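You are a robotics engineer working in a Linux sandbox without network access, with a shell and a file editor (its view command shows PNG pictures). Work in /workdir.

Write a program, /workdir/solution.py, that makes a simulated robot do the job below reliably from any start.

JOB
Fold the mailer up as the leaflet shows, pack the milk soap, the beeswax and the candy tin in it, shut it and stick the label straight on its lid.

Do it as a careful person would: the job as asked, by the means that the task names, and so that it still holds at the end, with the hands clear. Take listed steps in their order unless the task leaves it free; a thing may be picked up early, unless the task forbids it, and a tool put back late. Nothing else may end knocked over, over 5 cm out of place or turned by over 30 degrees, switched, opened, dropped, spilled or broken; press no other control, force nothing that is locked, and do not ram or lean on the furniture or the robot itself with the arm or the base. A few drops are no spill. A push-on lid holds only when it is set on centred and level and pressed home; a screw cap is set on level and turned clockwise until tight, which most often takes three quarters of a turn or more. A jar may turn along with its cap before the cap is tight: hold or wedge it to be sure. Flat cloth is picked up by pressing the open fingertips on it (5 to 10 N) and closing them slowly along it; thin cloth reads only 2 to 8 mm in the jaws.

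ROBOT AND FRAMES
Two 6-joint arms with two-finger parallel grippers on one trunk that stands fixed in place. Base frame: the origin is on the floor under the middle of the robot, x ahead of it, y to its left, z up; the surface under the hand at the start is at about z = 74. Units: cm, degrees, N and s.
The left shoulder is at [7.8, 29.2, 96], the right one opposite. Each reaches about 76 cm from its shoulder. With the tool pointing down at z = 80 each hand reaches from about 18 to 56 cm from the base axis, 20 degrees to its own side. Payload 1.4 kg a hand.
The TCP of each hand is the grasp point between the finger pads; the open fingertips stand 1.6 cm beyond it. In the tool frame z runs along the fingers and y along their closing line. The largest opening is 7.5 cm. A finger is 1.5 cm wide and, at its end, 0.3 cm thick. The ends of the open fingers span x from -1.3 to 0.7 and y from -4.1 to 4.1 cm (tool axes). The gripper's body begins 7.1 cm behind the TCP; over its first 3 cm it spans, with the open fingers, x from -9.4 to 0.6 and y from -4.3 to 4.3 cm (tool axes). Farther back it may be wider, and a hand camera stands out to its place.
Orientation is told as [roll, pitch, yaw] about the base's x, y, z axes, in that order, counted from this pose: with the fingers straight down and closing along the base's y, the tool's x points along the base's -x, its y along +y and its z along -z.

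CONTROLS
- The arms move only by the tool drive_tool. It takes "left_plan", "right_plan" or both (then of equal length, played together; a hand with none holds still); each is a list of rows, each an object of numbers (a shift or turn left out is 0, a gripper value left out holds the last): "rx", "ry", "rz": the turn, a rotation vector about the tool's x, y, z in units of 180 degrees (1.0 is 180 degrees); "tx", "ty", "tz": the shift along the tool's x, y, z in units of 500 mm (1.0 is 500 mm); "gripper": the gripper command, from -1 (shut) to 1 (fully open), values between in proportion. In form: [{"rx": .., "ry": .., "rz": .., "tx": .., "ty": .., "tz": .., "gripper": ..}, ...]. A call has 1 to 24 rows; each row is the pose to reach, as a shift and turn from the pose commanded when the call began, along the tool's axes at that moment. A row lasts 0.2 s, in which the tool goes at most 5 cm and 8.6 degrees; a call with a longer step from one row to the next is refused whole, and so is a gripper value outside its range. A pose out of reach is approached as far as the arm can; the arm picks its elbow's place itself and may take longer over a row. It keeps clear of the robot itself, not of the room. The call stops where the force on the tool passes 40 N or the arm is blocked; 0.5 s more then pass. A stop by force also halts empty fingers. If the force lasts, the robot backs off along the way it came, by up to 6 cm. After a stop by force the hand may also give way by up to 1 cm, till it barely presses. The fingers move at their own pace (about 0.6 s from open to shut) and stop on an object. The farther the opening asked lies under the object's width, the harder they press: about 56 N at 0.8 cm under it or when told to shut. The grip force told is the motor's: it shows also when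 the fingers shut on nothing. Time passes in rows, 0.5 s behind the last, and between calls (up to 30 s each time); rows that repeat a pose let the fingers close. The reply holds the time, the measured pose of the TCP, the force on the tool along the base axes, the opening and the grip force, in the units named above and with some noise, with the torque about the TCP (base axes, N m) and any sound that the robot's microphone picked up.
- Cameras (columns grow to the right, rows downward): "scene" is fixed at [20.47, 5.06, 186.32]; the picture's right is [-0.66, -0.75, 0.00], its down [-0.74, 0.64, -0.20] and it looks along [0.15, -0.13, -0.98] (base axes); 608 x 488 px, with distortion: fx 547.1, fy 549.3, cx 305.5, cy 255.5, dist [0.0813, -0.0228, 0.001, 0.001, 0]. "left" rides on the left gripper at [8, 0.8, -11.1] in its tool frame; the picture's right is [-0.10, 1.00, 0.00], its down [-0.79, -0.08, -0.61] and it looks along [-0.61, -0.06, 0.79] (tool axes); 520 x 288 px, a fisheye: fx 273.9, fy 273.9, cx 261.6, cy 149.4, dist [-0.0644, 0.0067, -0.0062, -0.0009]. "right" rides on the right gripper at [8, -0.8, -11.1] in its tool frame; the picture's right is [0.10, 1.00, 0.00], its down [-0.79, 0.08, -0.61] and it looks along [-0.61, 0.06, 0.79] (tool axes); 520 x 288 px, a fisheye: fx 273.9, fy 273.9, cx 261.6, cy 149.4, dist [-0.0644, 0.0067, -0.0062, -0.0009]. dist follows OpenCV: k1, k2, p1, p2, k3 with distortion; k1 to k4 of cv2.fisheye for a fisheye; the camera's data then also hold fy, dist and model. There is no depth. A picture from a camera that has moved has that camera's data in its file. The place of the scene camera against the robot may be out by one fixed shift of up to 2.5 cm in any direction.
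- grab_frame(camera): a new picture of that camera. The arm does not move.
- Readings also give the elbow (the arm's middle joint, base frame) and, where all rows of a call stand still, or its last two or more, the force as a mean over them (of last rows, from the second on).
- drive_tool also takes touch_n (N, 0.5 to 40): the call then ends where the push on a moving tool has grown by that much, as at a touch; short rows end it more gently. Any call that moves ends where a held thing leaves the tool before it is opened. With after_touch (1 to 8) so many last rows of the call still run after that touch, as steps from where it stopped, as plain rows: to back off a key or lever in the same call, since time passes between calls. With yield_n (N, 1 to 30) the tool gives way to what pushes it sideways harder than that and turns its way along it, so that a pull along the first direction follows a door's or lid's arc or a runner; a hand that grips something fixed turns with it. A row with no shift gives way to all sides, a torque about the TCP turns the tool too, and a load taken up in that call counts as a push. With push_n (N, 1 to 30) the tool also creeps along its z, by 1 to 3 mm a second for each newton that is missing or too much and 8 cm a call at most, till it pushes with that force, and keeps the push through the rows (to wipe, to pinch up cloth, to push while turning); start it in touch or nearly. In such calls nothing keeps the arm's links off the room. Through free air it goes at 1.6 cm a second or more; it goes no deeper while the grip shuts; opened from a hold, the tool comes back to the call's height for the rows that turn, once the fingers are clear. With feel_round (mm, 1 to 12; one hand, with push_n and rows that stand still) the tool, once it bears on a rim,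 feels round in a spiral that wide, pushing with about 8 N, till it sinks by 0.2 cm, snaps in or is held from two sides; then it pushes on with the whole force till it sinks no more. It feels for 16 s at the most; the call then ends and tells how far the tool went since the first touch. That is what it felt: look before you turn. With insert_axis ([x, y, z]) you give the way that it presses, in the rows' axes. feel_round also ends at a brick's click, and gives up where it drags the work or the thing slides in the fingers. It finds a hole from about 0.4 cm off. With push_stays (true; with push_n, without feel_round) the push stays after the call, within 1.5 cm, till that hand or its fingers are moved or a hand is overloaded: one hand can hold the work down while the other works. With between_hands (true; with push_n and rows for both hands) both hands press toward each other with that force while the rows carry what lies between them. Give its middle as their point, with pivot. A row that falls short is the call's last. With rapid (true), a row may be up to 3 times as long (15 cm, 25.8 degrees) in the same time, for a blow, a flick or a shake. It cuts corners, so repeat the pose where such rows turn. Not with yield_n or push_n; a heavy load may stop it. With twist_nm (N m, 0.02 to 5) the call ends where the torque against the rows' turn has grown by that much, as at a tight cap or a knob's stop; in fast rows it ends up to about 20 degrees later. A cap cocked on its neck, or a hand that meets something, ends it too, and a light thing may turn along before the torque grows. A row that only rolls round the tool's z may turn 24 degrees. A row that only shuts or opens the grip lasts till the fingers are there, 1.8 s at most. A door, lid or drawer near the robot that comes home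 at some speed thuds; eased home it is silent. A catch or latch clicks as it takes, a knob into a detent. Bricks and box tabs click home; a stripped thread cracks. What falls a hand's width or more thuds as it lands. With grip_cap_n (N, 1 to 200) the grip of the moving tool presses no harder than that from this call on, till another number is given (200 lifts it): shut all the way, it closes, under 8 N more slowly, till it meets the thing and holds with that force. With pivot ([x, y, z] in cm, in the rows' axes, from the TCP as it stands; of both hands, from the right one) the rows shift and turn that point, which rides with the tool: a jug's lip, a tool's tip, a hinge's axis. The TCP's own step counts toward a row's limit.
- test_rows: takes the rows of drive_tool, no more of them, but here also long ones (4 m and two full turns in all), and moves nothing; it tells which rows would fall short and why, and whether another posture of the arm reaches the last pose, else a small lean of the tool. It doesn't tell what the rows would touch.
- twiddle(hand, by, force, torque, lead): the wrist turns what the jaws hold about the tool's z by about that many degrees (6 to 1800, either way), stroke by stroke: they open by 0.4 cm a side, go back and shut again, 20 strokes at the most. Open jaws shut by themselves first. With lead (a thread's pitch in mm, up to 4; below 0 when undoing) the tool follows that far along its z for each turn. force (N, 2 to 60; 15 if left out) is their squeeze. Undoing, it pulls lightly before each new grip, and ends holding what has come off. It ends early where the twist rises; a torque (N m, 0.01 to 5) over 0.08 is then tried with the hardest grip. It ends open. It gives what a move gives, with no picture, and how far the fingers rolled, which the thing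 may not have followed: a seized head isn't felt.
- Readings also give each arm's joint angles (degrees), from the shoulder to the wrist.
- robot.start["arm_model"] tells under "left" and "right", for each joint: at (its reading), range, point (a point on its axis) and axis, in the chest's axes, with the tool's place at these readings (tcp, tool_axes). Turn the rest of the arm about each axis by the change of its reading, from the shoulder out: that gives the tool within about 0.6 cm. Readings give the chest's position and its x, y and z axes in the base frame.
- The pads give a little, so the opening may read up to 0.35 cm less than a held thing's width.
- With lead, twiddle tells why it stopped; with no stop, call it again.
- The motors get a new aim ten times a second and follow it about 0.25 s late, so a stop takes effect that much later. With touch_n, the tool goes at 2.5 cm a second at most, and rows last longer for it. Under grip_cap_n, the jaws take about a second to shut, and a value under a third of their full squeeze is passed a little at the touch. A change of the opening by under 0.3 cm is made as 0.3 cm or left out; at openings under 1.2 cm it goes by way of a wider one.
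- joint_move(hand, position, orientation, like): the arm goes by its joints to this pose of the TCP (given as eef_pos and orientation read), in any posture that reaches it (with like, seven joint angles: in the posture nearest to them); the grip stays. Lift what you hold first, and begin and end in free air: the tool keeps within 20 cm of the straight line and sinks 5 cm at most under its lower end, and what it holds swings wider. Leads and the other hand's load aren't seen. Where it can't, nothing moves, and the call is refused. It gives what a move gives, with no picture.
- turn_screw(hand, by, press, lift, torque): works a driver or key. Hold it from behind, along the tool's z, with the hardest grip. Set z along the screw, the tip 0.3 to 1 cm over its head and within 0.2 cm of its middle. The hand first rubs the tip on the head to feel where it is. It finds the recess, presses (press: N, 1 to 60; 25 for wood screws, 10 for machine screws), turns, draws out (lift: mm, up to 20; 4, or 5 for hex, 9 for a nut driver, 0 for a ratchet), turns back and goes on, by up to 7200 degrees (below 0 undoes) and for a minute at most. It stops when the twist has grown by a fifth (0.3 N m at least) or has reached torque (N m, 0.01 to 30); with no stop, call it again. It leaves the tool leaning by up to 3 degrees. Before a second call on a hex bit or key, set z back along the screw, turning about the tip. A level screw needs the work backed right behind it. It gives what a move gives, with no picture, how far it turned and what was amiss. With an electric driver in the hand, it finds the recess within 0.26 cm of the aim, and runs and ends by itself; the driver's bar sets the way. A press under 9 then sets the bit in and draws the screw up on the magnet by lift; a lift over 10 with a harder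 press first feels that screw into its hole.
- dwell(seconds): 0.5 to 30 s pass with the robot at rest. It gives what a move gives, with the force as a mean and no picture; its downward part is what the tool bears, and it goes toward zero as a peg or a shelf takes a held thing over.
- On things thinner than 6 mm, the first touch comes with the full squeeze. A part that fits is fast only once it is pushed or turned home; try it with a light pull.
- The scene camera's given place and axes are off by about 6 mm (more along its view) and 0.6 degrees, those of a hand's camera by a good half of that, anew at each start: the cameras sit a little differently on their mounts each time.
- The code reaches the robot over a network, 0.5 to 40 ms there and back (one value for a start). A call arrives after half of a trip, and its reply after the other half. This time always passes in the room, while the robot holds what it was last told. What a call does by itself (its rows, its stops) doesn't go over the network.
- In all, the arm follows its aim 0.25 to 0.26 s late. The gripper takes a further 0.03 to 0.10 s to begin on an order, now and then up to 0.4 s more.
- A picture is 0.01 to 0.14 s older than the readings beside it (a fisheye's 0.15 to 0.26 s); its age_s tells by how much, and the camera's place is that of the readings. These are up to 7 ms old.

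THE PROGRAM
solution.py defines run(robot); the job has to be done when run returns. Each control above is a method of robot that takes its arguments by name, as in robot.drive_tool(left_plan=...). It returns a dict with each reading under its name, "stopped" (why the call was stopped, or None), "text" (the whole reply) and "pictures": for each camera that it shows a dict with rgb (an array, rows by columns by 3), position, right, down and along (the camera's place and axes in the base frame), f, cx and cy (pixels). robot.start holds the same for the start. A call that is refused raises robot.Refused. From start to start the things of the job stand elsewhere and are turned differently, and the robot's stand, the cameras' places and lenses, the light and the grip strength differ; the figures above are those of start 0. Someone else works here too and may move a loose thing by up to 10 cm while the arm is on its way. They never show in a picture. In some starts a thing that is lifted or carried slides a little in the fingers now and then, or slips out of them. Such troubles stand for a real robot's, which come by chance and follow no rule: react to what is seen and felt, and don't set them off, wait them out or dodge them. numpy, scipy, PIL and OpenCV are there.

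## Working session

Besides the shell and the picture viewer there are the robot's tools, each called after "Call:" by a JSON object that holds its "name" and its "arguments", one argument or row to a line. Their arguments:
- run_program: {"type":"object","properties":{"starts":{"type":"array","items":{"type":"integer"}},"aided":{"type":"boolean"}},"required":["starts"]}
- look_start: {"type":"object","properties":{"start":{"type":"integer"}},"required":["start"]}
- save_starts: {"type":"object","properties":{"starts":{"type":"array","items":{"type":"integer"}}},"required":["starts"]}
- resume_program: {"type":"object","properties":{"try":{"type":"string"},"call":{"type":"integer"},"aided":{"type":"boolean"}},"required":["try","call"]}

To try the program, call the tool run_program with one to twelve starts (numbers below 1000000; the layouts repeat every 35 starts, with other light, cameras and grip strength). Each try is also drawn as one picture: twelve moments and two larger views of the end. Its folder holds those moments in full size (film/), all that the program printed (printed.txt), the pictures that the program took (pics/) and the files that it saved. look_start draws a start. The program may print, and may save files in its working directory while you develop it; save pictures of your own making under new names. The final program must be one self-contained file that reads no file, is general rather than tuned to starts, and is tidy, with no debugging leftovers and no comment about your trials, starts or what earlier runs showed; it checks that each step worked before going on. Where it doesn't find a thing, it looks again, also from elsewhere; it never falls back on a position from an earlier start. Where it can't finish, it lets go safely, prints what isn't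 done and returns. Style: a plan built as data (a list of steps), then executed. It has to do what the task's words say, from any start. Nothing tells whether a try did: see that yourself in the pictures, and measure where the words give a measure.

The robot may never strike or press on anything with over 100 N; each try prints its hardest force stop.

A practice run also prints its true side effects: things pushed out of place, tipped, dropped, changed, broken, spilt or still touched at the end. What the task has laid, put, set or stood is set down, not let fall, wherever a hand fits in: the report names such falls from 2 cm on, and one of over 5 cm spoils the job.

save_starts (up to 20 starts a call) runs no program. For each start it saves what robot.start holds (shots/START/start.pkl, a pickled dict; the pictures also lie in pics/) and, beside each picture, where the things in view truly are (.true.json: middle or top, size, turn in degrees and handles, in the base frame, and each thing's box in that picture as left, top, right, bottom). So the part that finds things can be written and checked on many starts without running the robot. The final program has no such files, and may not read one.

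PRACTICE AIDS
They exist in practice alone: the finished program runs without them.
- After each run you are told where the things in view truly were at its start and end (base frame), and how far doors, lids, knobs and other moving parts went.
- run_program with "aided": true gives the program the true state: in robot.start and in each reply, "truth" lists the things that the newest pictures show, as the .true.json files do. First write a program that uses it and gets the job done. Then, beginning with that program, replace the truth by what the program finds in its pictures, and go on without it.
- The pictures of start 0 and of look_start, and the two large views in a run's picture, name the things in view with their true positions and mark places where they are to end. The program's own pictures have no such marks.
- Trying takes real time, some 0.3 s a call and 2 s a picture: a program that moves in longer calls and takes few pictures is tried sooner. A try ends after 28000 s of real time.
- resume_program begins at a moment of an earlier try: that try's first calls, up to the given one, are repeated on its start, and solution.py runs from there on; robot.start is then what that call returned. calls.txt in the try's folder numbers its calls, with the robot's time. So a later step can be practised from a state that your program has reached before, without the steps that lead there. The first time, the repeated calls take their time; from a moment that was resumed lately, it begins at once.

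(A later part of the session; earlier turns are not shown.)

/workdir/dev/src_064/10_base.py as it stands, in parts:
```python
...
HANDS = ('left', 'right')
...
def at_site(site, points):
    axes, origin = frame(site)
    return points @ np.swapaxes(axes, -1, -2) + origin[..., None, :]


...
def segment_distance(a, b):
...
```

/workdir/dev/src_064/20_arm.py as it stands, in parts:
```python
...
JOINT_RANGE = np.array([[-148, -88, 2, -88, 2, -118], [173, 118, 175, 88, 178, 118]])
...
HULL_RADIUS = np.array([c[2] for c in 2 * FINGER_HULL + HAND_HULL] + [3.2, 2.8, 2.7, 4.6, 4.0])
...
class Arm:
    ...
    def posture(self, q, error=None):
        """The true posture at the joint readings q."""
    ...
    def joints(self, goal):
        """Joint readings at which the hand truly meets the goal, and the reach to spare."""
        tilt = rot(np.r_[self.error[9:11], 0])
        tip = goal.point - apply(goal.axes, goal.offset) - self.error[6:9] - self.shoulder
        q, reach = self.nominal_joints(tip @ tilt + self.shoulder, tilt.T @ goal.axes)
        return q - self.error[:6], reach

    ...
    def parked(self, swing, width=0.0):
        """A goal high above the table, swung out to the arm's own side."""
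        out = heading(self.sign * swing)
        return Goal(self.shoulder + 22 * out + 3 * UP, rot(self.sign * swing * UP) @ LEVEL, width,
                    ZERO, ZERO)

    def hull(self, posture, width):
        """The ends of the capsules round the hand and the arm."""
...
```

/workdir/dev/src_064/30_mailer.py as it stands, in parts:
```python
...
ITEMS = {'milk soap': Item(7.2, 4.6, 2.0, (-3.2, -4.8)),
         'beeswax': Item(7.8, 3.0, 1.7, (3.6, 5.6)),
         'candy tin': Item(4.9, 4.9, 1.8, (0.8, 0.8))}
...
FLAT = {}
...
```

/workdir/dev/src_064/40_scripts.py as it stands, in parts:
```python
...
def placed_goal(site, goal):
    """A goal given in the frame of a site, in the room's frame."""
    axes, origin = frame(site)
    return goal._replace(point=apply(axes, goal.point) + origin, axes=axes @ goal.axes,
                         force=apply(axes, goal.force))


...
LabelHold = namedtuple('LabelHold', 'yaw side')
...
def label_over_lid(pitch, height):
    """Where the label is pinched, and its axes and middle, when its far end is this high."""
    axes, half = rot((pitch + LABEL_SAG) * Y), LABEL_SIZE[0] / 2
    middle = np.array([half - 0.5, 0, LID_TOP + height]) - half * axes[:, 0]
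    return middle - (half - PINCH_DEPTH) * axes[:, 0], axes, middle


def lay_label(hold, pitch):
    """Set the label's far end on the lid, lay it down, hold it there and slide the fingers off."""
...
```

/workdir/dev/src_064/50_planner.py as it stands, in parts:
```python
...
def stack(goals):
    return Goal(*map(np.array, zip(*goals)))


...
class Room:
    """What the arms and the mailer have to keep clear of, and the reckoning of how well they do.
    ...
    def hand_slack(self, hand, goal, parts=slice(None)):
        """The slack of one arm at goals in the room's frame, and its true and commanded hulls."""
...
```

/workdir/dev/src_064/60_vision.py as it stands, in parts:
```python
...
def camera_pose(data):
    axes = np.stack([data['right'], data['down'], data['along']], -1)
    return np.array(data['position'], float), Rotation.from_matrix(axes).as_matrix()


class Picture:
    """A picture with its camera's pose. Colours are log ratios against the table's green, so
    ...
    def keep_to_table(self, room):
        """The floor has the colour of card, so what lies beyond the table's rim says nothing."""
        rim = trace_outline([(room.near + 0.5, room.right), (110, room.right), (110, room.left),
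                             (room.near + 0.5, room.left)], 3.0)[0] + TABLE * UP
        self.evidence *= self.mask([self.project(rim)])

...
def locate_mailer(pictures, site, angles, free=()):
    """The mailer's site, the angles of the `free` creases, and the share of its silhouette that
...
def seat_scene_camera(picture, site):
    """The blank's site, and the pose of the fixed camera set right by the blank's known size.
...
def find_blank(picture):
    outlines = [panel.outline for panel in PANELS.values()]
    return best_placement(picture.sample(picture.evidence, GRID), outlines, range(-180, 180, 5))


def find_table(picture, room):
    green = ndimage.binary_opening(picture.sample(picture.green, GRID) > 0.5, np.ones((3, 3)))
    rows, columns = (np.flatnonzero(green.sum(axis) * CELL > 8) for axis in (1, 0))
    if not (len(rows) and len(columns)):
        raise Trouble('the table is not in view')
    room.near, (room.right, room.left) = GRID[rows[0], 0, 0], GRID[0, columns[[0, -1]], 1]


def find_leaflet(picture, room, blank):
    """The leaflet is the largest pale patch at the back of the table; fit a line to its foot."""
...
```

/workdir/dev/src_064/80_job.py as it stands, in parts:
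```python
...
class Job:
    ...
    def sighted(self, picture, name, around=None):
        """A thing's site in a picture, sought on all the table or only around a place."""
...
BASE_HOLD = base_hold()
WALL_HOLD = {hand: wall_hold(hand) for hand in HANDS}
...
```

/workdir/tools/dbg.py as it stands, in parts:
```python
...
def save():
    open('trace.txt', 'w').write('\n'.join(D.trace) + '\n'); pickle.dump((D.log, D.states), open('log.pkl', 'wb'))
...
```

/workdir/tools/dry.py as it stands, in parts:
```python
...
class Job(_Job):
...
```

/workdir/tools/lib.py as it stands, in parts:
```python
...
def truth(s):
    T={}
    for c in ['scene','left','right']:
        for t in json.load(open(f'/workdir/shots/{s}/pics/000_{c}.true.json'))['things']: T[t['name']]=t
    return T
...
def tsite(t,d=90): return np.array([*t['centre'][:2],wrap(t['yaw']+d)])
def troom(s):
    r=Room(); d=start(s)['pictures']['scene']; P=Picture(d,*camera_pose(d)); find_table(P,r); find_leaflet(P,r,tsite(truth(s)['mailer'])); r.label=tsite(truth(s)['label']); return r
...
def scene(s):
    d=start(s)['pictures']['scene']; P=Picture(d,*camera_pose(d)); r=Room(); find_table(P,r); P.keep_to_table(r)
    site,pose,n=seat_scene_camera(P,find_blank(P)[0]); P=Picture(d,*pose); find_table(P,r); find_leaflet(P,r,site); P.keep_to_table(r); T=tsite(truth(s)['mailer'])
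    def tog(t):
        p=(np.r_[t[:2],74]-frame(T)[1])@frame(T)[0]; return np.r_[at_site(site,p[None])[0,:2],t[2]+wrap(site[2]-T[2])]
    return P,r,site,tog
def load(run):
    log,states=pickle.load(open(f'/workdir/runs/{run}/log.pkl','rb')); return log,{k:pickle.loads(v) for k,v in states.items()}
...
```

Call:
{"name": "save_starts", "arguments": {
  "starts": [133,200,201,202,203,204,205,206,207,208,209,210,211,212,213,214,215,216,217,218]
}}

```text
shots/133: start.pkl, pics/000_scene.true.json, pics/000_right.true.json, pics/000_left.true.json
shots/200: start.pkl, pics/000_scene.true.json, pics/000_right.true.json, pics/000_left.true.json
shots/201: start.pkl, pics/000_scene.true.json, pics/000_right.true.json, pics/000_left.true.json
shots/202: start.pkl, pics/000_scene.true.json, pics/000_right.true.json, pics/000_left.true.json
shots/203: start.pkl, pics/000_scene.true.json, pics/000_right.true.json, pics/000_left.true.json
shots/204: start.pkl, pics/000_scene.true.json, pics/000_right.true.json, pics/000_left.true.json
shots/205: start.pkl, pics/000_scene.true.json, pics/000_right.true.json, pics/000_left.true.json
shots/206: start.pkl, pics/000_scene.true.json, pics/000_right.true.json, pics/000_left.true.json
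shots/207: start.pkl, pics/000_scene.true.json, pics/000_right.true.json, pics/000_left.true.json
shots/208: start.pkl, pics/000_scene.true.json, pics/000_right.true.json, pics/000_left.true.json
shots/209: start.pkl, pics/000_scene.true.json, pics/000_right.true.json, pics/000_left.true.json
shots/210: start.pkl, pics/000_scene.true.json, pics/000_right.true.json, pics/000_left.true.json
shots/211: start.pkl, pics/000_scene.true.json, pics/000_right.true.json, pics/000_left.true.json
shots/212: start.pkl, pics/000_scene.true.json, pics/000_right.true.json, pics/000_left.true.json
shots/213: start.pkl, pics/000_scene.true.json, pics/000_right.true.json, pics/000_left.true.json
shots/214: start.pkl, pics/000_scene.true.json, pics/000_right.true.json, pics/000_left.true.json
shots/215: start.pkl, pics/000_scene.true.json, pics/000_right.true.json, pics/000_left.true.json
shots/216: start.pkl, pics/000_scene.true.json, pics/000_right.true.json, pics/000_left.true.json
shots/217: start.pkl, pics/000_scene.true.json, pics/000_right.true.json, pics/000_left.true.json
shots/218: start.pkl, pics/000_scene.true.json, pics/000_right.true.json, pics/000_left.true.json
```

```bash
cd /workdir; cat src/70_robot.py | sed -n 1,200p
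```

```text
# ---------------------------------------------------------------- driving

ROW_KEYS = ('tx', 'ty', 'tz', 'rx', 'ry', 'rz', 'gripper')
ROWS_A_CALL, ROW_SHIFT, ROW_TURN = 24, 4.7, 8.1


class Rig:
    """The robot itself: turns tracks of goals into its rows, and its frames into Pictures."""

    def __init__(self, robot, arms):
        self.robot, self.arms, self.reply, self.heard = robot, arms, robot.start, ''
        self.scene_pose = camera_pose(robot.start['pictures']['scene'])
        self.sent, self.aimed, self.lag, self.unsure = {}, {}, {}, set()
        for hand, arm in arms.items():
            tip, axes = self.reading(hand)
            position, view = camera_pose(robot.start['pictures'][hand])
            arm.seat, arm.seat_axes = (position - tip) @ axes, axes.T @ view
            self.adopt_reading(hand)

    def reading(self, hand):
        turn = Rotation.from_euler('xyz', self.reply[hand + '_orientation'], degrees=True)
        axes = turn.as_matrix() @ LEVEL
        return self.reply[hand + '_eef_pos'] + FINGERTIP * axes[:, 2], axes

    def opening(self, hand):
        return self.reply[hand + '_grip_width']

    def joints(self, hand):
        return self.arms[hand].nominal_joints(*self.reading(hand))[0]

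    def contact(self, hand):
        """Where the point of contact of the hand's last goal truly is."""
        tip, axes = self.arms[hand].posture(self.joints(hand))[:2]
        return tip + axes @ self.aimed[hand].offset

    def hulls(self, hand):
        """The arm's true hull, and the one by which the robot keeps the other arm off it."""
        arm = self.arms[hand]
        return [arm.hull(posture, self.opening(hand))
                for posture in (arm.posture(self.joints(hand)), arm.nominal(self.sent[hand]))]

    def adopt(self, hand, q):
        """Take these joint readings as the ones commanded."""
        width = self.aimed[hand].width if hand in self.aimed else self.opening(hand)
        self.aimed[hand] = Goal(*self.arms[hand].posture(q)[:2], width, ZERO, ZERO)
        self.sent[hand], self.lag[hand] = q, np.zeros(6)

    def adopt_reading(self, hand):
        self.adopt(hand, self.joints(hand))
        self.unsure.add(hand)

    def call(self, control, **arguments):
        try:
            reply = getattr(self.robot, control)(**arguments)
        except self.robot.Refused as refusal:
            raise Trouble(f'the robot refused: {refusal}') from refusal
        self.reply = {**self.reply, **reply}
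        self.heard += reply.get('heard') or ''
        short = [line for line in reply['text'].splitlines()
                 if 'short by' in line or 'out of reach' in line]
        if reply['stopped'] or short:
            reason = reply['stopped'] or short[0]
            for hand in HANDS:
                if hand + '_plan' in arguments or 'out of reach' not in reason:
                    self.adopt_reading(hand)
            raise Trouble(reason)
        return reply

    def synchronise(self, hand):
        """Rows count from the commanded pose, which is unknown at first and after a stop."""
        q = np.clip(self.sent[hand], JOINT_RANGE[0] + 2, JOINT_RANGE[1] - 2)
        tip, axes = self.arms[hand].nominal(q)[:2]
        orientation = Rotation.from_matrix(axes @ LEVEL).as_euler('xyz', degrees=True)
        self.call('joint_move', hand=hand, position=(tip - FINGERTIP * axes[:, 2]).tolist(),
                  orientation=orientation.tolist(), like=list(self.reply[hand + '_joint angles']))
        self.adopt(hand, q)
        self.unsure.discard(hand)

    def commands(self, hand, track):
        """The joint aims, from the present one on, that make the soft joints follow a track."""
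        arm, goals, lags = self.arms[hand], stack([self.aimed[hand], *track]), [self.lag[hand]]
        q = arm.joints(goals)[0]
        for change in np.diff(q, axis=0):
            lags.append(np.clip(lags[-1] + 3 * change, -JOINT_FRICTION, JOINT_FRICTION))
        self.aimed[hand], self.lag[hand] = track[-1], lags[-1]
        return np.r_[[self.sent[hand]], np.clip(q + arm.preload(q, goals) + lags, *JOINT_RANGE)[1:]]

    def tool_poses(self, hand, q):
        tip, axes = self.arms[hand].nominal(q)[:2]
        return tip - FINGERTIP * axes[..., 2], axes

    def plan_rows(self, hand, q, widths):
        """The rows that take a hand from its present aim through these joint readings."""
        tcp, axes = self.tool_poses(hand, np.r_[[self.sent[hand]], q])
        values = np.c_[(tcp[1:] - tcp[0]) @ axes[0] / 50, turn_between(axes[0], axes[1:]) / 180,
                       np.clip(np.divide(widths, 3.75) - 1, -1, 1)]
        self.sent[hand] = q[-1]
        return [dict(zip(ROW_KEYS, row)) for row in values.tolist()]

    def follow(self, tracks, slips=3, **options):
        """Play tracks of equal length, with as many rows between their goals as it takes. The
        robot stops both hands when card slides out from between the fingers; that is most often
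        meant, so they go on, and the scripts themselves check what has to be held."""
        before = dict(self.aimed)
        aims, counts = {hand: self.commands(hand, track) for hand, track in tracks.items()}, []
        for hand, q in aims.items():
            tcp, axes = self.tool_poses(hand, q)
            counts += [norm(np.diff(tcp, axis=0)) / ROW_SHIFT, abs(np.diff(q, axis=0)).max(1) / 9,
                       norm(turn_between(axes[:-1], axes[1:])) / ROW_TURN]
        counts = np.max(counts, 0).astype(int) + 1
        rows = [(k, share) for k, count in enumerate(counts)
                for share in np.arange(1, count + 1) / count]
        for first in range(0, len(rows), ROWS_A_CALL):
            index, share = map(np.array, zip(*rows[first:first + ROWS_A_CALL]))
            plans = {hand + '_plan': self.plan_rows(
                hand, q[index] + share[:, None] * (q[index + 1] - q[index]),
                [tracks[hand][k].width for k in index]) for hand, q in aims.items()}
            try:
                self.call('drive_tool', **plans, **options)
            except Trouble as trouble:
                if not slips or 'left the tool' not in str(trouble):
                    raise
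                row = re.search(r'row (\d+)', str(trouble))
                reached = index[:int(row[1]) if row else None][-1]
                for hand in before.keys() - tracks.keys():
                    self.move(bearing_down(hand, before[hand]))
                return self.follow({hand: track[reached:] for hand, track in tracks.items()},
                                   slips - 1)

    def move(self, entry, site=None):
        """Play a Move whose goals are given in the frame of a site, or else of the room."""
        goals = {hand: [goal if site is None else placed_goal(site, goal) for goal in goals]
                 for hand, goals in entry.goals.items()}
        tracks = interpolate(self.aimed, goals, entry.step, entry.turn)
        self.follow({hand: track + entry.hold * track[-1:] for hand, track in tracks.items()},
                    **entry.options)

    def frame(self, camera):
        """A camera's frame and its true pose; for a hand's camera also the joint readings."""
        if camera == 'scene':
            return self.call('grab_frame', camera=camera)['pictures'][camera], self.scene_pose, None
        self.call('dwell', seconds=0.6)
        data = self.call('grab_frame', camera=camera)['pictures'][camera]
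        q = self.arms[camera].camera_joints(*camera_pose(data))
        return data, self.arms[camera].camera(q), q
```

```bash
cd /workdir; cat > /tmp/occ.py <<'E'
import sys; sys.path.insert(0,'/workdir/tools')
from lib import *
r=Room()
pos={}
for f in glob.glob('runs/06[234]_*/pics/000_scene.json')+glob.glob('shots/*/pics/000_scene.json'):
    s=int(f.split('/')[1].split('start')[-1]); pos[s]=np.array(json.load(open(f))['position'])
print(len(pos),[(s,list(map(int,pos[s]))) for s in sorted(pos) if s>=200])
def hidden(arm,swing,eye,pts):
    g=arm.parked(swing); hull=arm.hull(arm.posture(arm.joints(g)[0]),0)
    rays=np.stack([pts,np.broadcast_to(eye,pts.shape)],-2)
    return (segment_distance(rays[:,None],hull[None])<HULL_RADIUS).any(-1).mean()
work=np.array(list(product(np.arange(28,66,3),np.arange(-24,31,3),[76.])))
table=np.array(list(product(np.arange(22,70,3),np.arange(-50,58,3),[75.])))
SW=(45,65,85,105,125)
for s in sorted(pos):
    o={h:(np.array([hidden(r.arms[h],w,pos[s],work) for w in SW]),np.array([hidden(r.arms[h],w,pos[s],table) for w in SW])) for h in HANDS}
    if max(o[h][0][0] for h in HANDS)>0.01 or max(o[h][1][2] for h in HANDS)>0.01: print(s,pos[s].round(),*[(h[0],*o[h]) for h in HANDS])
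print([ (w,r.hand_slack('right',r.arms['right'].parked(w))[0].round(1)) for w in (20,45,65,85,105,125)],JOINT_RANGE)
E
python3 /tmp/occ.py | sed 's/array//g'; grep -n "park(\|parked(\|RESTING\|STOWED" src/*.py
```

```text
90 [(200, [15, -80, 142]), (201, [30, 4, 186]), (202, [17, -9, 177]), (203, [21, 12, 176]), (204, [24, -3, 181]), (205, [24, 4, 184]), (206, [30, 1, 186]), (207, [15, 1, 176]), (208, [12, 4, 185]), (209, [14, -1, 208]), (210, [7, -21, 181]), (211, [12, -12, 183]), (212, [22, 19, 180]), (213, [30, -3, 181]), (214, [15, -76, 140]), (215, [16, 36, 173]), (216, [7, -3, 173]), (217, [21, 1, 181]), (218, [16, -15, 211])]
32 [ -2.  99. 214.] ('l', ([0.16, 0.04, 0.  , 0.  , 0.  ]), ([0.13, 0.08, 0.  , 0.  , 0.  ])) ('r', ([0., 0., 0., 0., 0.]), ([0., 0., 0., 0., 0.]))
133 [  7. -92. 163.] ('l', ([0., 0., 0., 0., 0.]), ([0., 0., 0., 0., 0.])) ('r', ([0.57, 0.17, 0.  , 0.  , 0.  ]), ([0.32, 0.19, 0.01, 0.  , 0.  ]))
200 [ 15. -81. 142.] ('l', ([0., 0., 0., 0., 0.]), ([0., 0., 0., 0., 0.])) ('r', ([0.66, 0.21, 0.  , 0.  , 0.  ]), ([0.54, 0.26, 0.  , 0.  , 0.  ]))
214 [ 15. -76. 141.] ('l', ([0., 0., 0., 0., 0.]), ([0., 0., 0., 0., 0.])) ('r', ([0.76, 0.27, 0.  , 0.  , 0.  ]), ([0.6 , 0.28, 0.  , 0.  , 0.  ]))
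[(20, np.float64(1.9)), (45, np.float64(1.9)), (65, np.float64(1.9)), (85, np.float64(1.0)), (105, np.float64(1.9)), (125, np.float64(1.9))] [[-148  -88    2  -88    2 -118]
 [ 173  118  175   88  178  118]]
src/20_arm.py:120:    def parked(self, swing, width=0.0):
src/50_planner.py:199:    ends, resting = arm.joints(stack([start, goal]))[0], arm.joints(arm.parked(45))[0]
src/50_planner.py:450:        others = np.array([arm.joints(arm.parked(0))[0], *taken, *q[chosen]])
src/80_job.py:3:RESTING, STOWED = 45, 85   # how far an arm swings out: clear of the mailer, or of the whole table
src/80_job.py:33:    def park(self, hand, swing=RESTING):
src/80_job.py:34:        self.travel(hand, self.room.arms[hand].parked(swing, self.rig.aimed[hand].width))
src/80_job.py:39:                self.park(hand)
src/80_job.py:50:                    self.park(hand)
src/80_job.py:182:            self.park('left', STOWED + 20 * (self.tries % 2))
src/80_job.py:196:            self.park(hand, STOWED + (0, 20, -20)[self.tries % 3])
src/80_job.py:219:            self.park(hand)
src/80_job.py:414:        self.park('right')
src/80_job.py:466:        self.park('right', STOWED)
```

```bash
cd /workdir; for d in runs/064_*; do echo $d $(stat -c %y $d/pics/000_scene.png | cut -c12-19) $(stat -c %y $d/printed.txt | cut -c12-19); done; cat > /tmp/occ2.py <<'E'
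import sys; sys.path.insert(0,'/workdir/tools')
from lib import *
r=Room()
def hidden(h,g,eye,pts):
    arm=r.arms[h]; hull=arm.hull(arm.posture(arm.joints(g)[0]),0)
    rays=np.stack([pts,np.broadcast_to(eye,pts.shape)],-2)
    return round(float((segment_distance(rays[:,None],hull[None])<HULL_RADIUS-.3).any(-1).mean()),2)
eyes=[np.array(e,float) for e in ([7,-92,163],[15,-81,142],[15,-76,141],[-2,99,214],[20,5,186],[-3,-14,179])]
for site in ([45,-2,0],[44,8,0]):
  site=np.array(site,float)
  for hold in (LabelHold(0,-1),LabelHold(0,1),LabelHold(25,1),LabelHold(25,-1),LabelHold(-25,1),LabelHold(-25,-1)):
    g=placed_goal(site,lay_label(hold,30)[0].goal); _,ax,mid=label_over_lid(30,3)
    pts=at_site(site,np.array(list(product(np.linspace(-3,4.4,8),np.linspace(-2.9,2.9,6),[0])))@ax.T+mid)
    print(site,hold,[hidden('right',g,e,pts) for e in eyes])
  g=[e for e in WALL_HOLD['right'].take if isinstance(e,Move)][-1].goals['right'][-1]
  pts=at_site(site,np.array(list(product(np.linspace(-6,6,8),np.linspace(9,20,6),[1,4]))))
  print('left side under right hold',[hidden('right',placed_goal(site,g),e,pts) for e in eyes])
  g=[e for e in WALL_HOLD['left'].take if isinstance(e,Move)][-1].goals['left'][-1]
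  print('right side under left hold',[hidden('left',placed_goal(site,g),e,pts*[1,-1,1]+[0,2*site[1],0]) for e in eyes])
print(BASE_HOLD.hand)
E
python3 /tmp/occ2.py
```

```text
runs/064_start106 00:00:00 06:56:11
runs/064_start112 00:00:00 06:49:56
runs/064_start129 00:00:00 06:50:16
runs/064_start130 00:00:00 07:05:18
runs/064_start132 00:00:00 06:50:08
runs/064_start133 00:00:00 05:51:01
runs/064_start134 00:00:00 06:52:48
runs/064_start135 00:00:00 06:51:44
runs/064_start136 00:00:00 06:55:56
runs/064_start137 00:00:00 06:49:44
runs/064_start138 00:00:00 06:47:21
runs/064_start139 00:00:00 07:01:53
[45. -2.  0.] LabelHold(yaw=0, side=-1) [0.0, 0.02, 0.02, 0.0, 0.0, 0.0]
[45. -2.  0.] LabelHold(yaw=0, side=1) [0.0, 0.02, 0.02, 0.0, 0.0, 0.0]
[45. -2.  0.] LabelHold(yaw=25, side=1) [0.0, 0.04, 0.04, 0.0, 0.0, 0.0]
[45. -2.  0.] LabelHold(yaw=25, side=-1) [0.0, 0.0, 0.0, 0.0, 0.0, 0.0]
[45. -2.  0.] LabelHold(yaw=-25, side=1) [0.0, 0.0, 0.0, 0.0, 0.0, 0.0]
[45. -2.  0.] LabelHold(yaw=-25, side=-1) [0.0, 0.0, 0.0, 0.0, 0.0, 0.0]
left side under right hold [0.67, 0.59, 0.58, 0.0, 0.0, 0.0]
right side under left hold [0.0, 0.0, 0.0, 0.65, 0.0, 0.0]
[44.  8.  0.] LabelHold(yaw=0, side=-1) [0.0, 0.02, 0.02, 0.0, 0.0, 0.0]
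[44.  8.  0.] LabelHold(yaw=0, side=1) [0.0, 0.02, 0.02, 0.0, 0.0, 0.0]
[44.  8.  0.] LabelHold(yaw=25, side=1) [0.0, 0.04, 0.04, 0.0, 0.0, 0.0]
[44.  8.  0.] LabelHold(yaw=25, side=-1) [0.0, 0.0, 0.0, 0.0, 0.0, 0.0]
[44.  8.  0.] LabelHold(yaw=-25, side=1) [0.0, 0.0, 0.0, 0.0, 0.0, 0.0]
[44.  8.  0.] LabelHold(yaw=-25, side=-1) [0.0, 0.0, 0.0, 0.0, 0.0, 0.0]
left side under right hold [0.69, 0.55, 0.6, 0.0, 0.0, 0.0]
right side under left hold [0.0, 0.0, 0.0, 0.64, 0.0, 0.0]
right
```

```bash
cd /workdir; for d in $(ls -d runs/05[0-9]_* runs/06[01]_* runs/04[5-9]_*); do echo $d $(stat -c %y $d/solution.py | cut -c9-19) $(stat -c %y $d/printed.txt | cut -c9-19) $(tail -1 $d/calls.txt | cut -d' ' -f1,2); done | awk '{print}' | tail -42
```

```text
runs/052_start18 28 13:39:58 28 15:15:40 496 1055.4
runs/052_start19 28 13:38:04 28 14:33:14 259 592.4
runs/052_start20 28 13:36:32 28 15:16:30 493 1092.0
runs/052_start21 28 13:38:01 28 15:11:02 499 1040.2
runs/052_start22 28 13:38:05 28 15:11:22 477 1045.9
runs/052_start23 28 13:40:15 28 15:04:35 410 892.5
runs/053_start0 28 17:14:28 28 18:34:42 523 1112.2
runs/053_start1 28 17:14:31 28 18:51:50 575 1310.8
runs/053_start10 28 17:13:55 28 18:49:49 576 1285.2
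runs/053_start11 28 17:15:09 28 18:30:46 513 1096.5
runs/053_start2 28 17:15:06 28 18:32:24 518 1124.6
runs/053_start3 28 17:15:02 28 18:26:38 491 1067.4
runs/053_start4 28 17:14:28 28 18:43:39 542 1172.2
runs/053_start5 28 17:14:30 28 18:51:15 585 1319.8
runs/053_start6 28 17:13:56 28 18:42:51 553 1209.0
runs/053_start7 28 17:13:55 28 17:44:38 255 592.2
runs/053_start8 28 17:13:55 28 18:36:46 522 1150.7
runs/053_start9 28 17:15:11 28 18:35:12 531 1134.1
runs/054_start0 28 19:14:50 28 20:29:08 489 1049.9
runs/055_start0 28 20:36:33 28 20:55:12 547 1163.2
runs/056_start0 28 21:02:09 28 21:14:47 459 990.4
runs/057_start0 28 21:20:44 28 21:37:06 496 1046.1
runs/058_start0 28 22:00:02 28 22:20:42 509 1090.4
runs/059_start24 28 22:39:55 29 00:11:11 522 1201.8
runs/059_start25 28 22:39:58 29 00:14:38 561 1265.7
runs/059_start26 28 22:39:57 29 00:55:55 691 1519.3
runs/059_start27 28 22:40:56 29 00:04:59 494 1105.7
runs/059_start28 28 22:42:03 29 00:02:54 508 1128.2
runs/059_start29 28 22:42:10 28 23:59:57 492 1081.1
runs/059_start30 28 22:42:01 28 23:58:51 508 1086.1
runs/059_start31 28 22:40:55 28 23:59:42 488 1062.4
runs/059_start32 28 22:40:58 29 00:08:18 579 1211.5
runs/059_start33 28 22:42:09 29 00:03:12 492 1130.9
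runs/059_start34 28 22:39:58 29 00:06:54 499 1124.2
runs/059_start7 28 22:40:55 29 00:04:51 488 1074.8
runs/060_start1 29 01:09:40 29 01:14:11 73 130.0
runs/060_start11 29 01:10:18 29 01:17:28 106 185.6
runs/060_start14 29 01:09:41 29 01:15:00 83 136.5
runs/060_start15 29 01:10:17 29 01:16:46 100 176.2
runs/060_start25 29 01:09:40 29 01:15:01 83 138.6
runs/060_start4 29 01:09:40 29 01:14:56 82 135.1
runs/061_start15 29 01:40:00 29 01:40:17 16 5.8
```

```bash
cd /workdir; python3 - <<'E'
from PIL import Image
W=Image.new('RGB',(608*3,488))
for i,f in enumerate(['shots/200/pics/000_scene.png','shots/214/pics/000_scene.png','runs/064_start133/pics/006_scene.png']): W.paste(Image.open(f).convert('RGB'),(608*i,0))
W.save('/tmp/m.png')
E
cat > /tmp/w133.py <<'E'
import sys; sys.path.insert(0,'/workdir/tools')
from lib import *
from PIL import Image
def pic(f,pose=None):
    d=json.load(open(f[:-4]+'.json')); d['rgb']=np.array(Image.open(f).convert('RGB')); return Picture(d,*(pose or camera_pose(d)))
fs=sorted(glob.glob('runs/064_start133/pics/*_scene.png'))
J=Job.__new__(Job); J.room=r=Room()
P=pic(fs[1]); find_table(P,r); P.keep_to_table(r); site,pose,n=seat_scene_camera(P,find_blank(P)[0]); P=pic(fs[1],pose); find_table(P,r); find_leaflet(P,r,site); r.site=site
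print(site,n,r.near,r.right,r.left,r.leaflet,troom(28).leaflet,[J.sighted(P,k) for k in (*ITEMS,'label')])
for f in fs[:5]:
    o=[]
    for w in (0,.3):
        P=pic(f,pose); P.evidence+=w*P.white; P.keep_to_table(r); s,_,d=locate_mailer([P],site,FLAT); o.append((s-site,round(d,3)))
    print(f[-13:],o)
E
python3 /tmp/w133.py; grep -h "label lies\|END" runs/059_start32/printed.txt | cut -c1-420; sed -n 70,120p tools/dry.py
```

```text
[38.99 -1.12 -8.49] 146 20.5 -54.0 59.5 [69.32 -5.75 -0.01] [68.07 -9.5   0.02] [array([ 42.2,  24.5, -20. ]), array([56.65, 21.6 ,  1.  ]), array([59.15, 36.9 , 20.  ]), array([ 56.05, -30.9 ,  16.  ])]
000_scene.png [(array([-0.  , -0.  , -0.02]), np.float64(0.002)), (array([-0.  , -0.  , -0.02]), np.float64(0.002))]
006_scene.png [(array([ 0.  , -0.01, -0.01]), np.float64(0.002)), (array([ 0.  , -0.  , -0.01]), np.float64(0.002))]
025_scene.png [(array([-0.  , -0.01,  0.01]), np.float64(0.002)), (array([-0.  , -0.01,  0.01]), np.float64(0.002))]
045_scene.png [(array([-0.01,  0.01,  0.07]), np.float64(0.007)), (array([-0.01,  0.01,  0.04]), np.float64(0.007))]
061_scene.png [(array([-0.01, -0.  ,  0.09]), np.float64(0.007)), (array([-0.01, -0.  ,  0.1 ]), np.float64(0.007))]
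The label lies 0.4 cm off the middle of the lid, turned by 2 degrees.
1212 #579 END M[44.   1.2  4. ] t0 Lw 89 lid 92 Rw 89 tuck 88 milk soap inM [ 0.7 -4.8  1.3] yaw 3 tilt 0 beeswax inM [0.7 5.7 1.1] yaw -6 tilt 0 candy tin inM [0.1 0.8 1.2] yaw 79 tilt 0 label inM [ 0.3 -0.3  6.6] yaw -1 tilt 2
_Job=Job
class Job(_Job):
    def __init__(s,robot):
        super().__init__(robot); robot.job=s; s.F=robot; pm=s.room.place_mailer
        def hook(site,angles):
            fn=sys._getframe(1).f_code.co_name
            if fn=='shift': robot.site=site; V and print('    at',site)
            if fn=='play': robot.ang={**robot.ang,**{k:v for k,v in angles.items() if s.room.angles.get(k)!=v}}
            pm(site,angles)
        s.room.place_mailer=hook
    def take(s,name,site,lean): super().take(name,site,lean); del s.F.items[name]; V and print('    take',name,site,lean)
    def play(s,script,site):
        super().play(script,site)
        if sys._getframe(1).f_code.co_name=='relocate':
            name=sys._getframe(1).f_locals['name']; s.F.items[name]=site if s.carried else site-np.r_[10*heading(site[2])[:2],0]; V and print('    moved' if s.carried else '    raked',name,s.F.items[name]); s.F.moved+=name[0] if s.carried else name[0].upper()
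        if sys._getframe(1).f_code.co_name=='fetch_label' and len(script)>1: s.F.peeled='hand'; print('   peel',[sys._getframe(1).f_locals[k] for k in ('hold','pitch','pull')])
        if sys._getframe(1).f_code.co_name=='lay_label' and len(script)>1: s.F.peeled='lid'
        if sys._getframe(1).f_code.co_name=='pack':
            name=sys._getframe(1).f_locals['name']; s.F.items[name]=np.r_[at_site(site,np.array([[.35,ITEMS[name].place[1],0]]))[0,:2],site[2]]
def wrapstep(st):
    def act(job,*a):
        F=job.F; t,c=F.t,time.process_time(); F.worst={}
        try: st.action(job,*a)
        finally:
            if V or any(v<-.5 for v in F.worst.values()): print(' %-42s %4.0fs cpu %4.1f'%(st.name,F.t-t,time.process_time()-c),' '.join('%s/%s %.1f'%(*k,v) for k,v in F.worst.items()))
        if st.action is _Job.bring: F.sites.append(str(F.site.round().astype(int)))
    return st._replace(action=act)
PLAN=[wrapstep(p) for p in PLAN]
for n in eval(sys.argv[1]):
    F=Fake(n); F.sites=[]; F.moved=''; c=time.process_time(); run(F); print('== %d sim %.0fs cpu %.0fs calls %d pics %d'%(n,F.t,time.process_time()-c,F.calls,F.pics),*F.sites,F.moved,flush=True)
```

View /tmp/m.png

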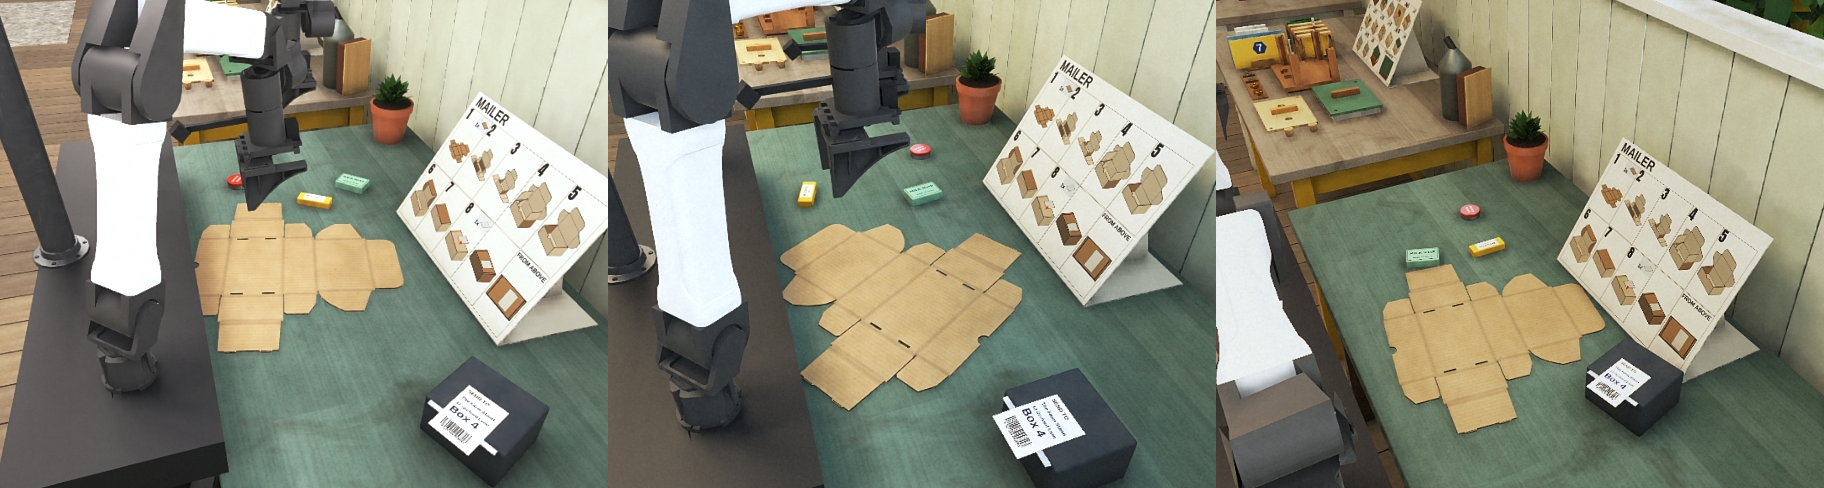

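```bash
cd /workdir; cat > /tmp/s200.py <<'E'
import sys; sys.path.insert(0,'/workdir/tools')
from lib import *
for s in (133,200,214,32):
    P,r,site,tog=scene(s); J=Job.__new__(Job); J.room=r; r.site=site; T=truth(s)
    P2,r2,site2,_=scene(s%35)
    print(s,'table',r.near,r.right,r.left,'| overhead',r2.near,r2.right,r2.left,'leaflet',r.leaflet,r2.leaflet,'site',site,site2)
    for k in (*ITEMS,'label'):
        f=J.sighted(P,k); print('   ',k,f, tog(tsite(T[k],90*(k=='label'))) if k in T else None)
E
python3 /tmp/s200.py
```

```text
133 table 20.5 -54.0 59.5 | overhead 18.5 -61.0 60.5 leaflet [69.33 -6.   -0.01] [67.3  -9.75  0.  ] site [39.   -1.07 -8.52] [37.22 -0.78 -8.79]
    milk soap [34.1 48.1 77. ] [ 42.19  24.86 -19.52]
    beeswax [58.05 20.8  47.  ] [  56.61   22.18 -179.52]
    candy tin [59.55 36.95 12.  ] [ 59.08  37.4  -97.52]
    label [ 55.85 -31.   197.  ] [ 56.16 -30.93  16.48]
200 table 16.5 -53.0 59.0 | overhead 16.0 -70.5 57.5 leaflet [62.77 -4.25  0.  ] [ 62.25 -10.25  -0.  ] site [ 27.96   2.23 -14.09] [ 27.34   1.7  -13.99]
    milk soap [ 56.8  25.6 -46. ] [ 57.09  25.98 -44.09]
    beeswax [ 45.9  20.6 -20. ] [ 45.99  21.2  -34.09]
    candy tin [29.9 34.2 -4. ] [30.11 34.33 51.91]
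    label [ 47.15 -45.5   27.  ] [ 47.38 -45.6   25.91]
214 table 16.5 -49.5 63.5 | overhead 18.0 -64.0 63.0 leaflet [63.93  6.    0.01] [65.57  1.5   0.02] site [ 38.39 -11.51 122.14] [ 39.92 -10.23 121.56]
    milk soap [49.   20.35  9.  ] [49.21 20.51  9.14]
    beeswax [25.9 27.6 70. ] [25.79 28.05 72.14]
    candy tin [54.55 38.3   6.5 ] [54.86 38.63 23.14]
    label [ 42.1 -42.1   4. ] [ 41.97 -42.21   3.14]
32 table 29.5 -57.0 72.5 | overhead 29.5 -57.0 72.5 leaflet [77.37  6.75 -0.05] [77.37  6.75 -0.05] site [ 43.58   7.26 -21.35] [ 43.58   7.26 -21.35]
    milk soap [53.95 38.9  38.  ] [  53.62   38.88 -140.35]
    beeswax [ 65.8   28.55 -37.5 ] [ 65.54  28.52 -39.35]
    candy tin [38.2 29.6 11. ] [38.02 29.7  54.65]
    label [ 47.2 -53.9 119. ] [ 45.47 -35.32   6.65]
```

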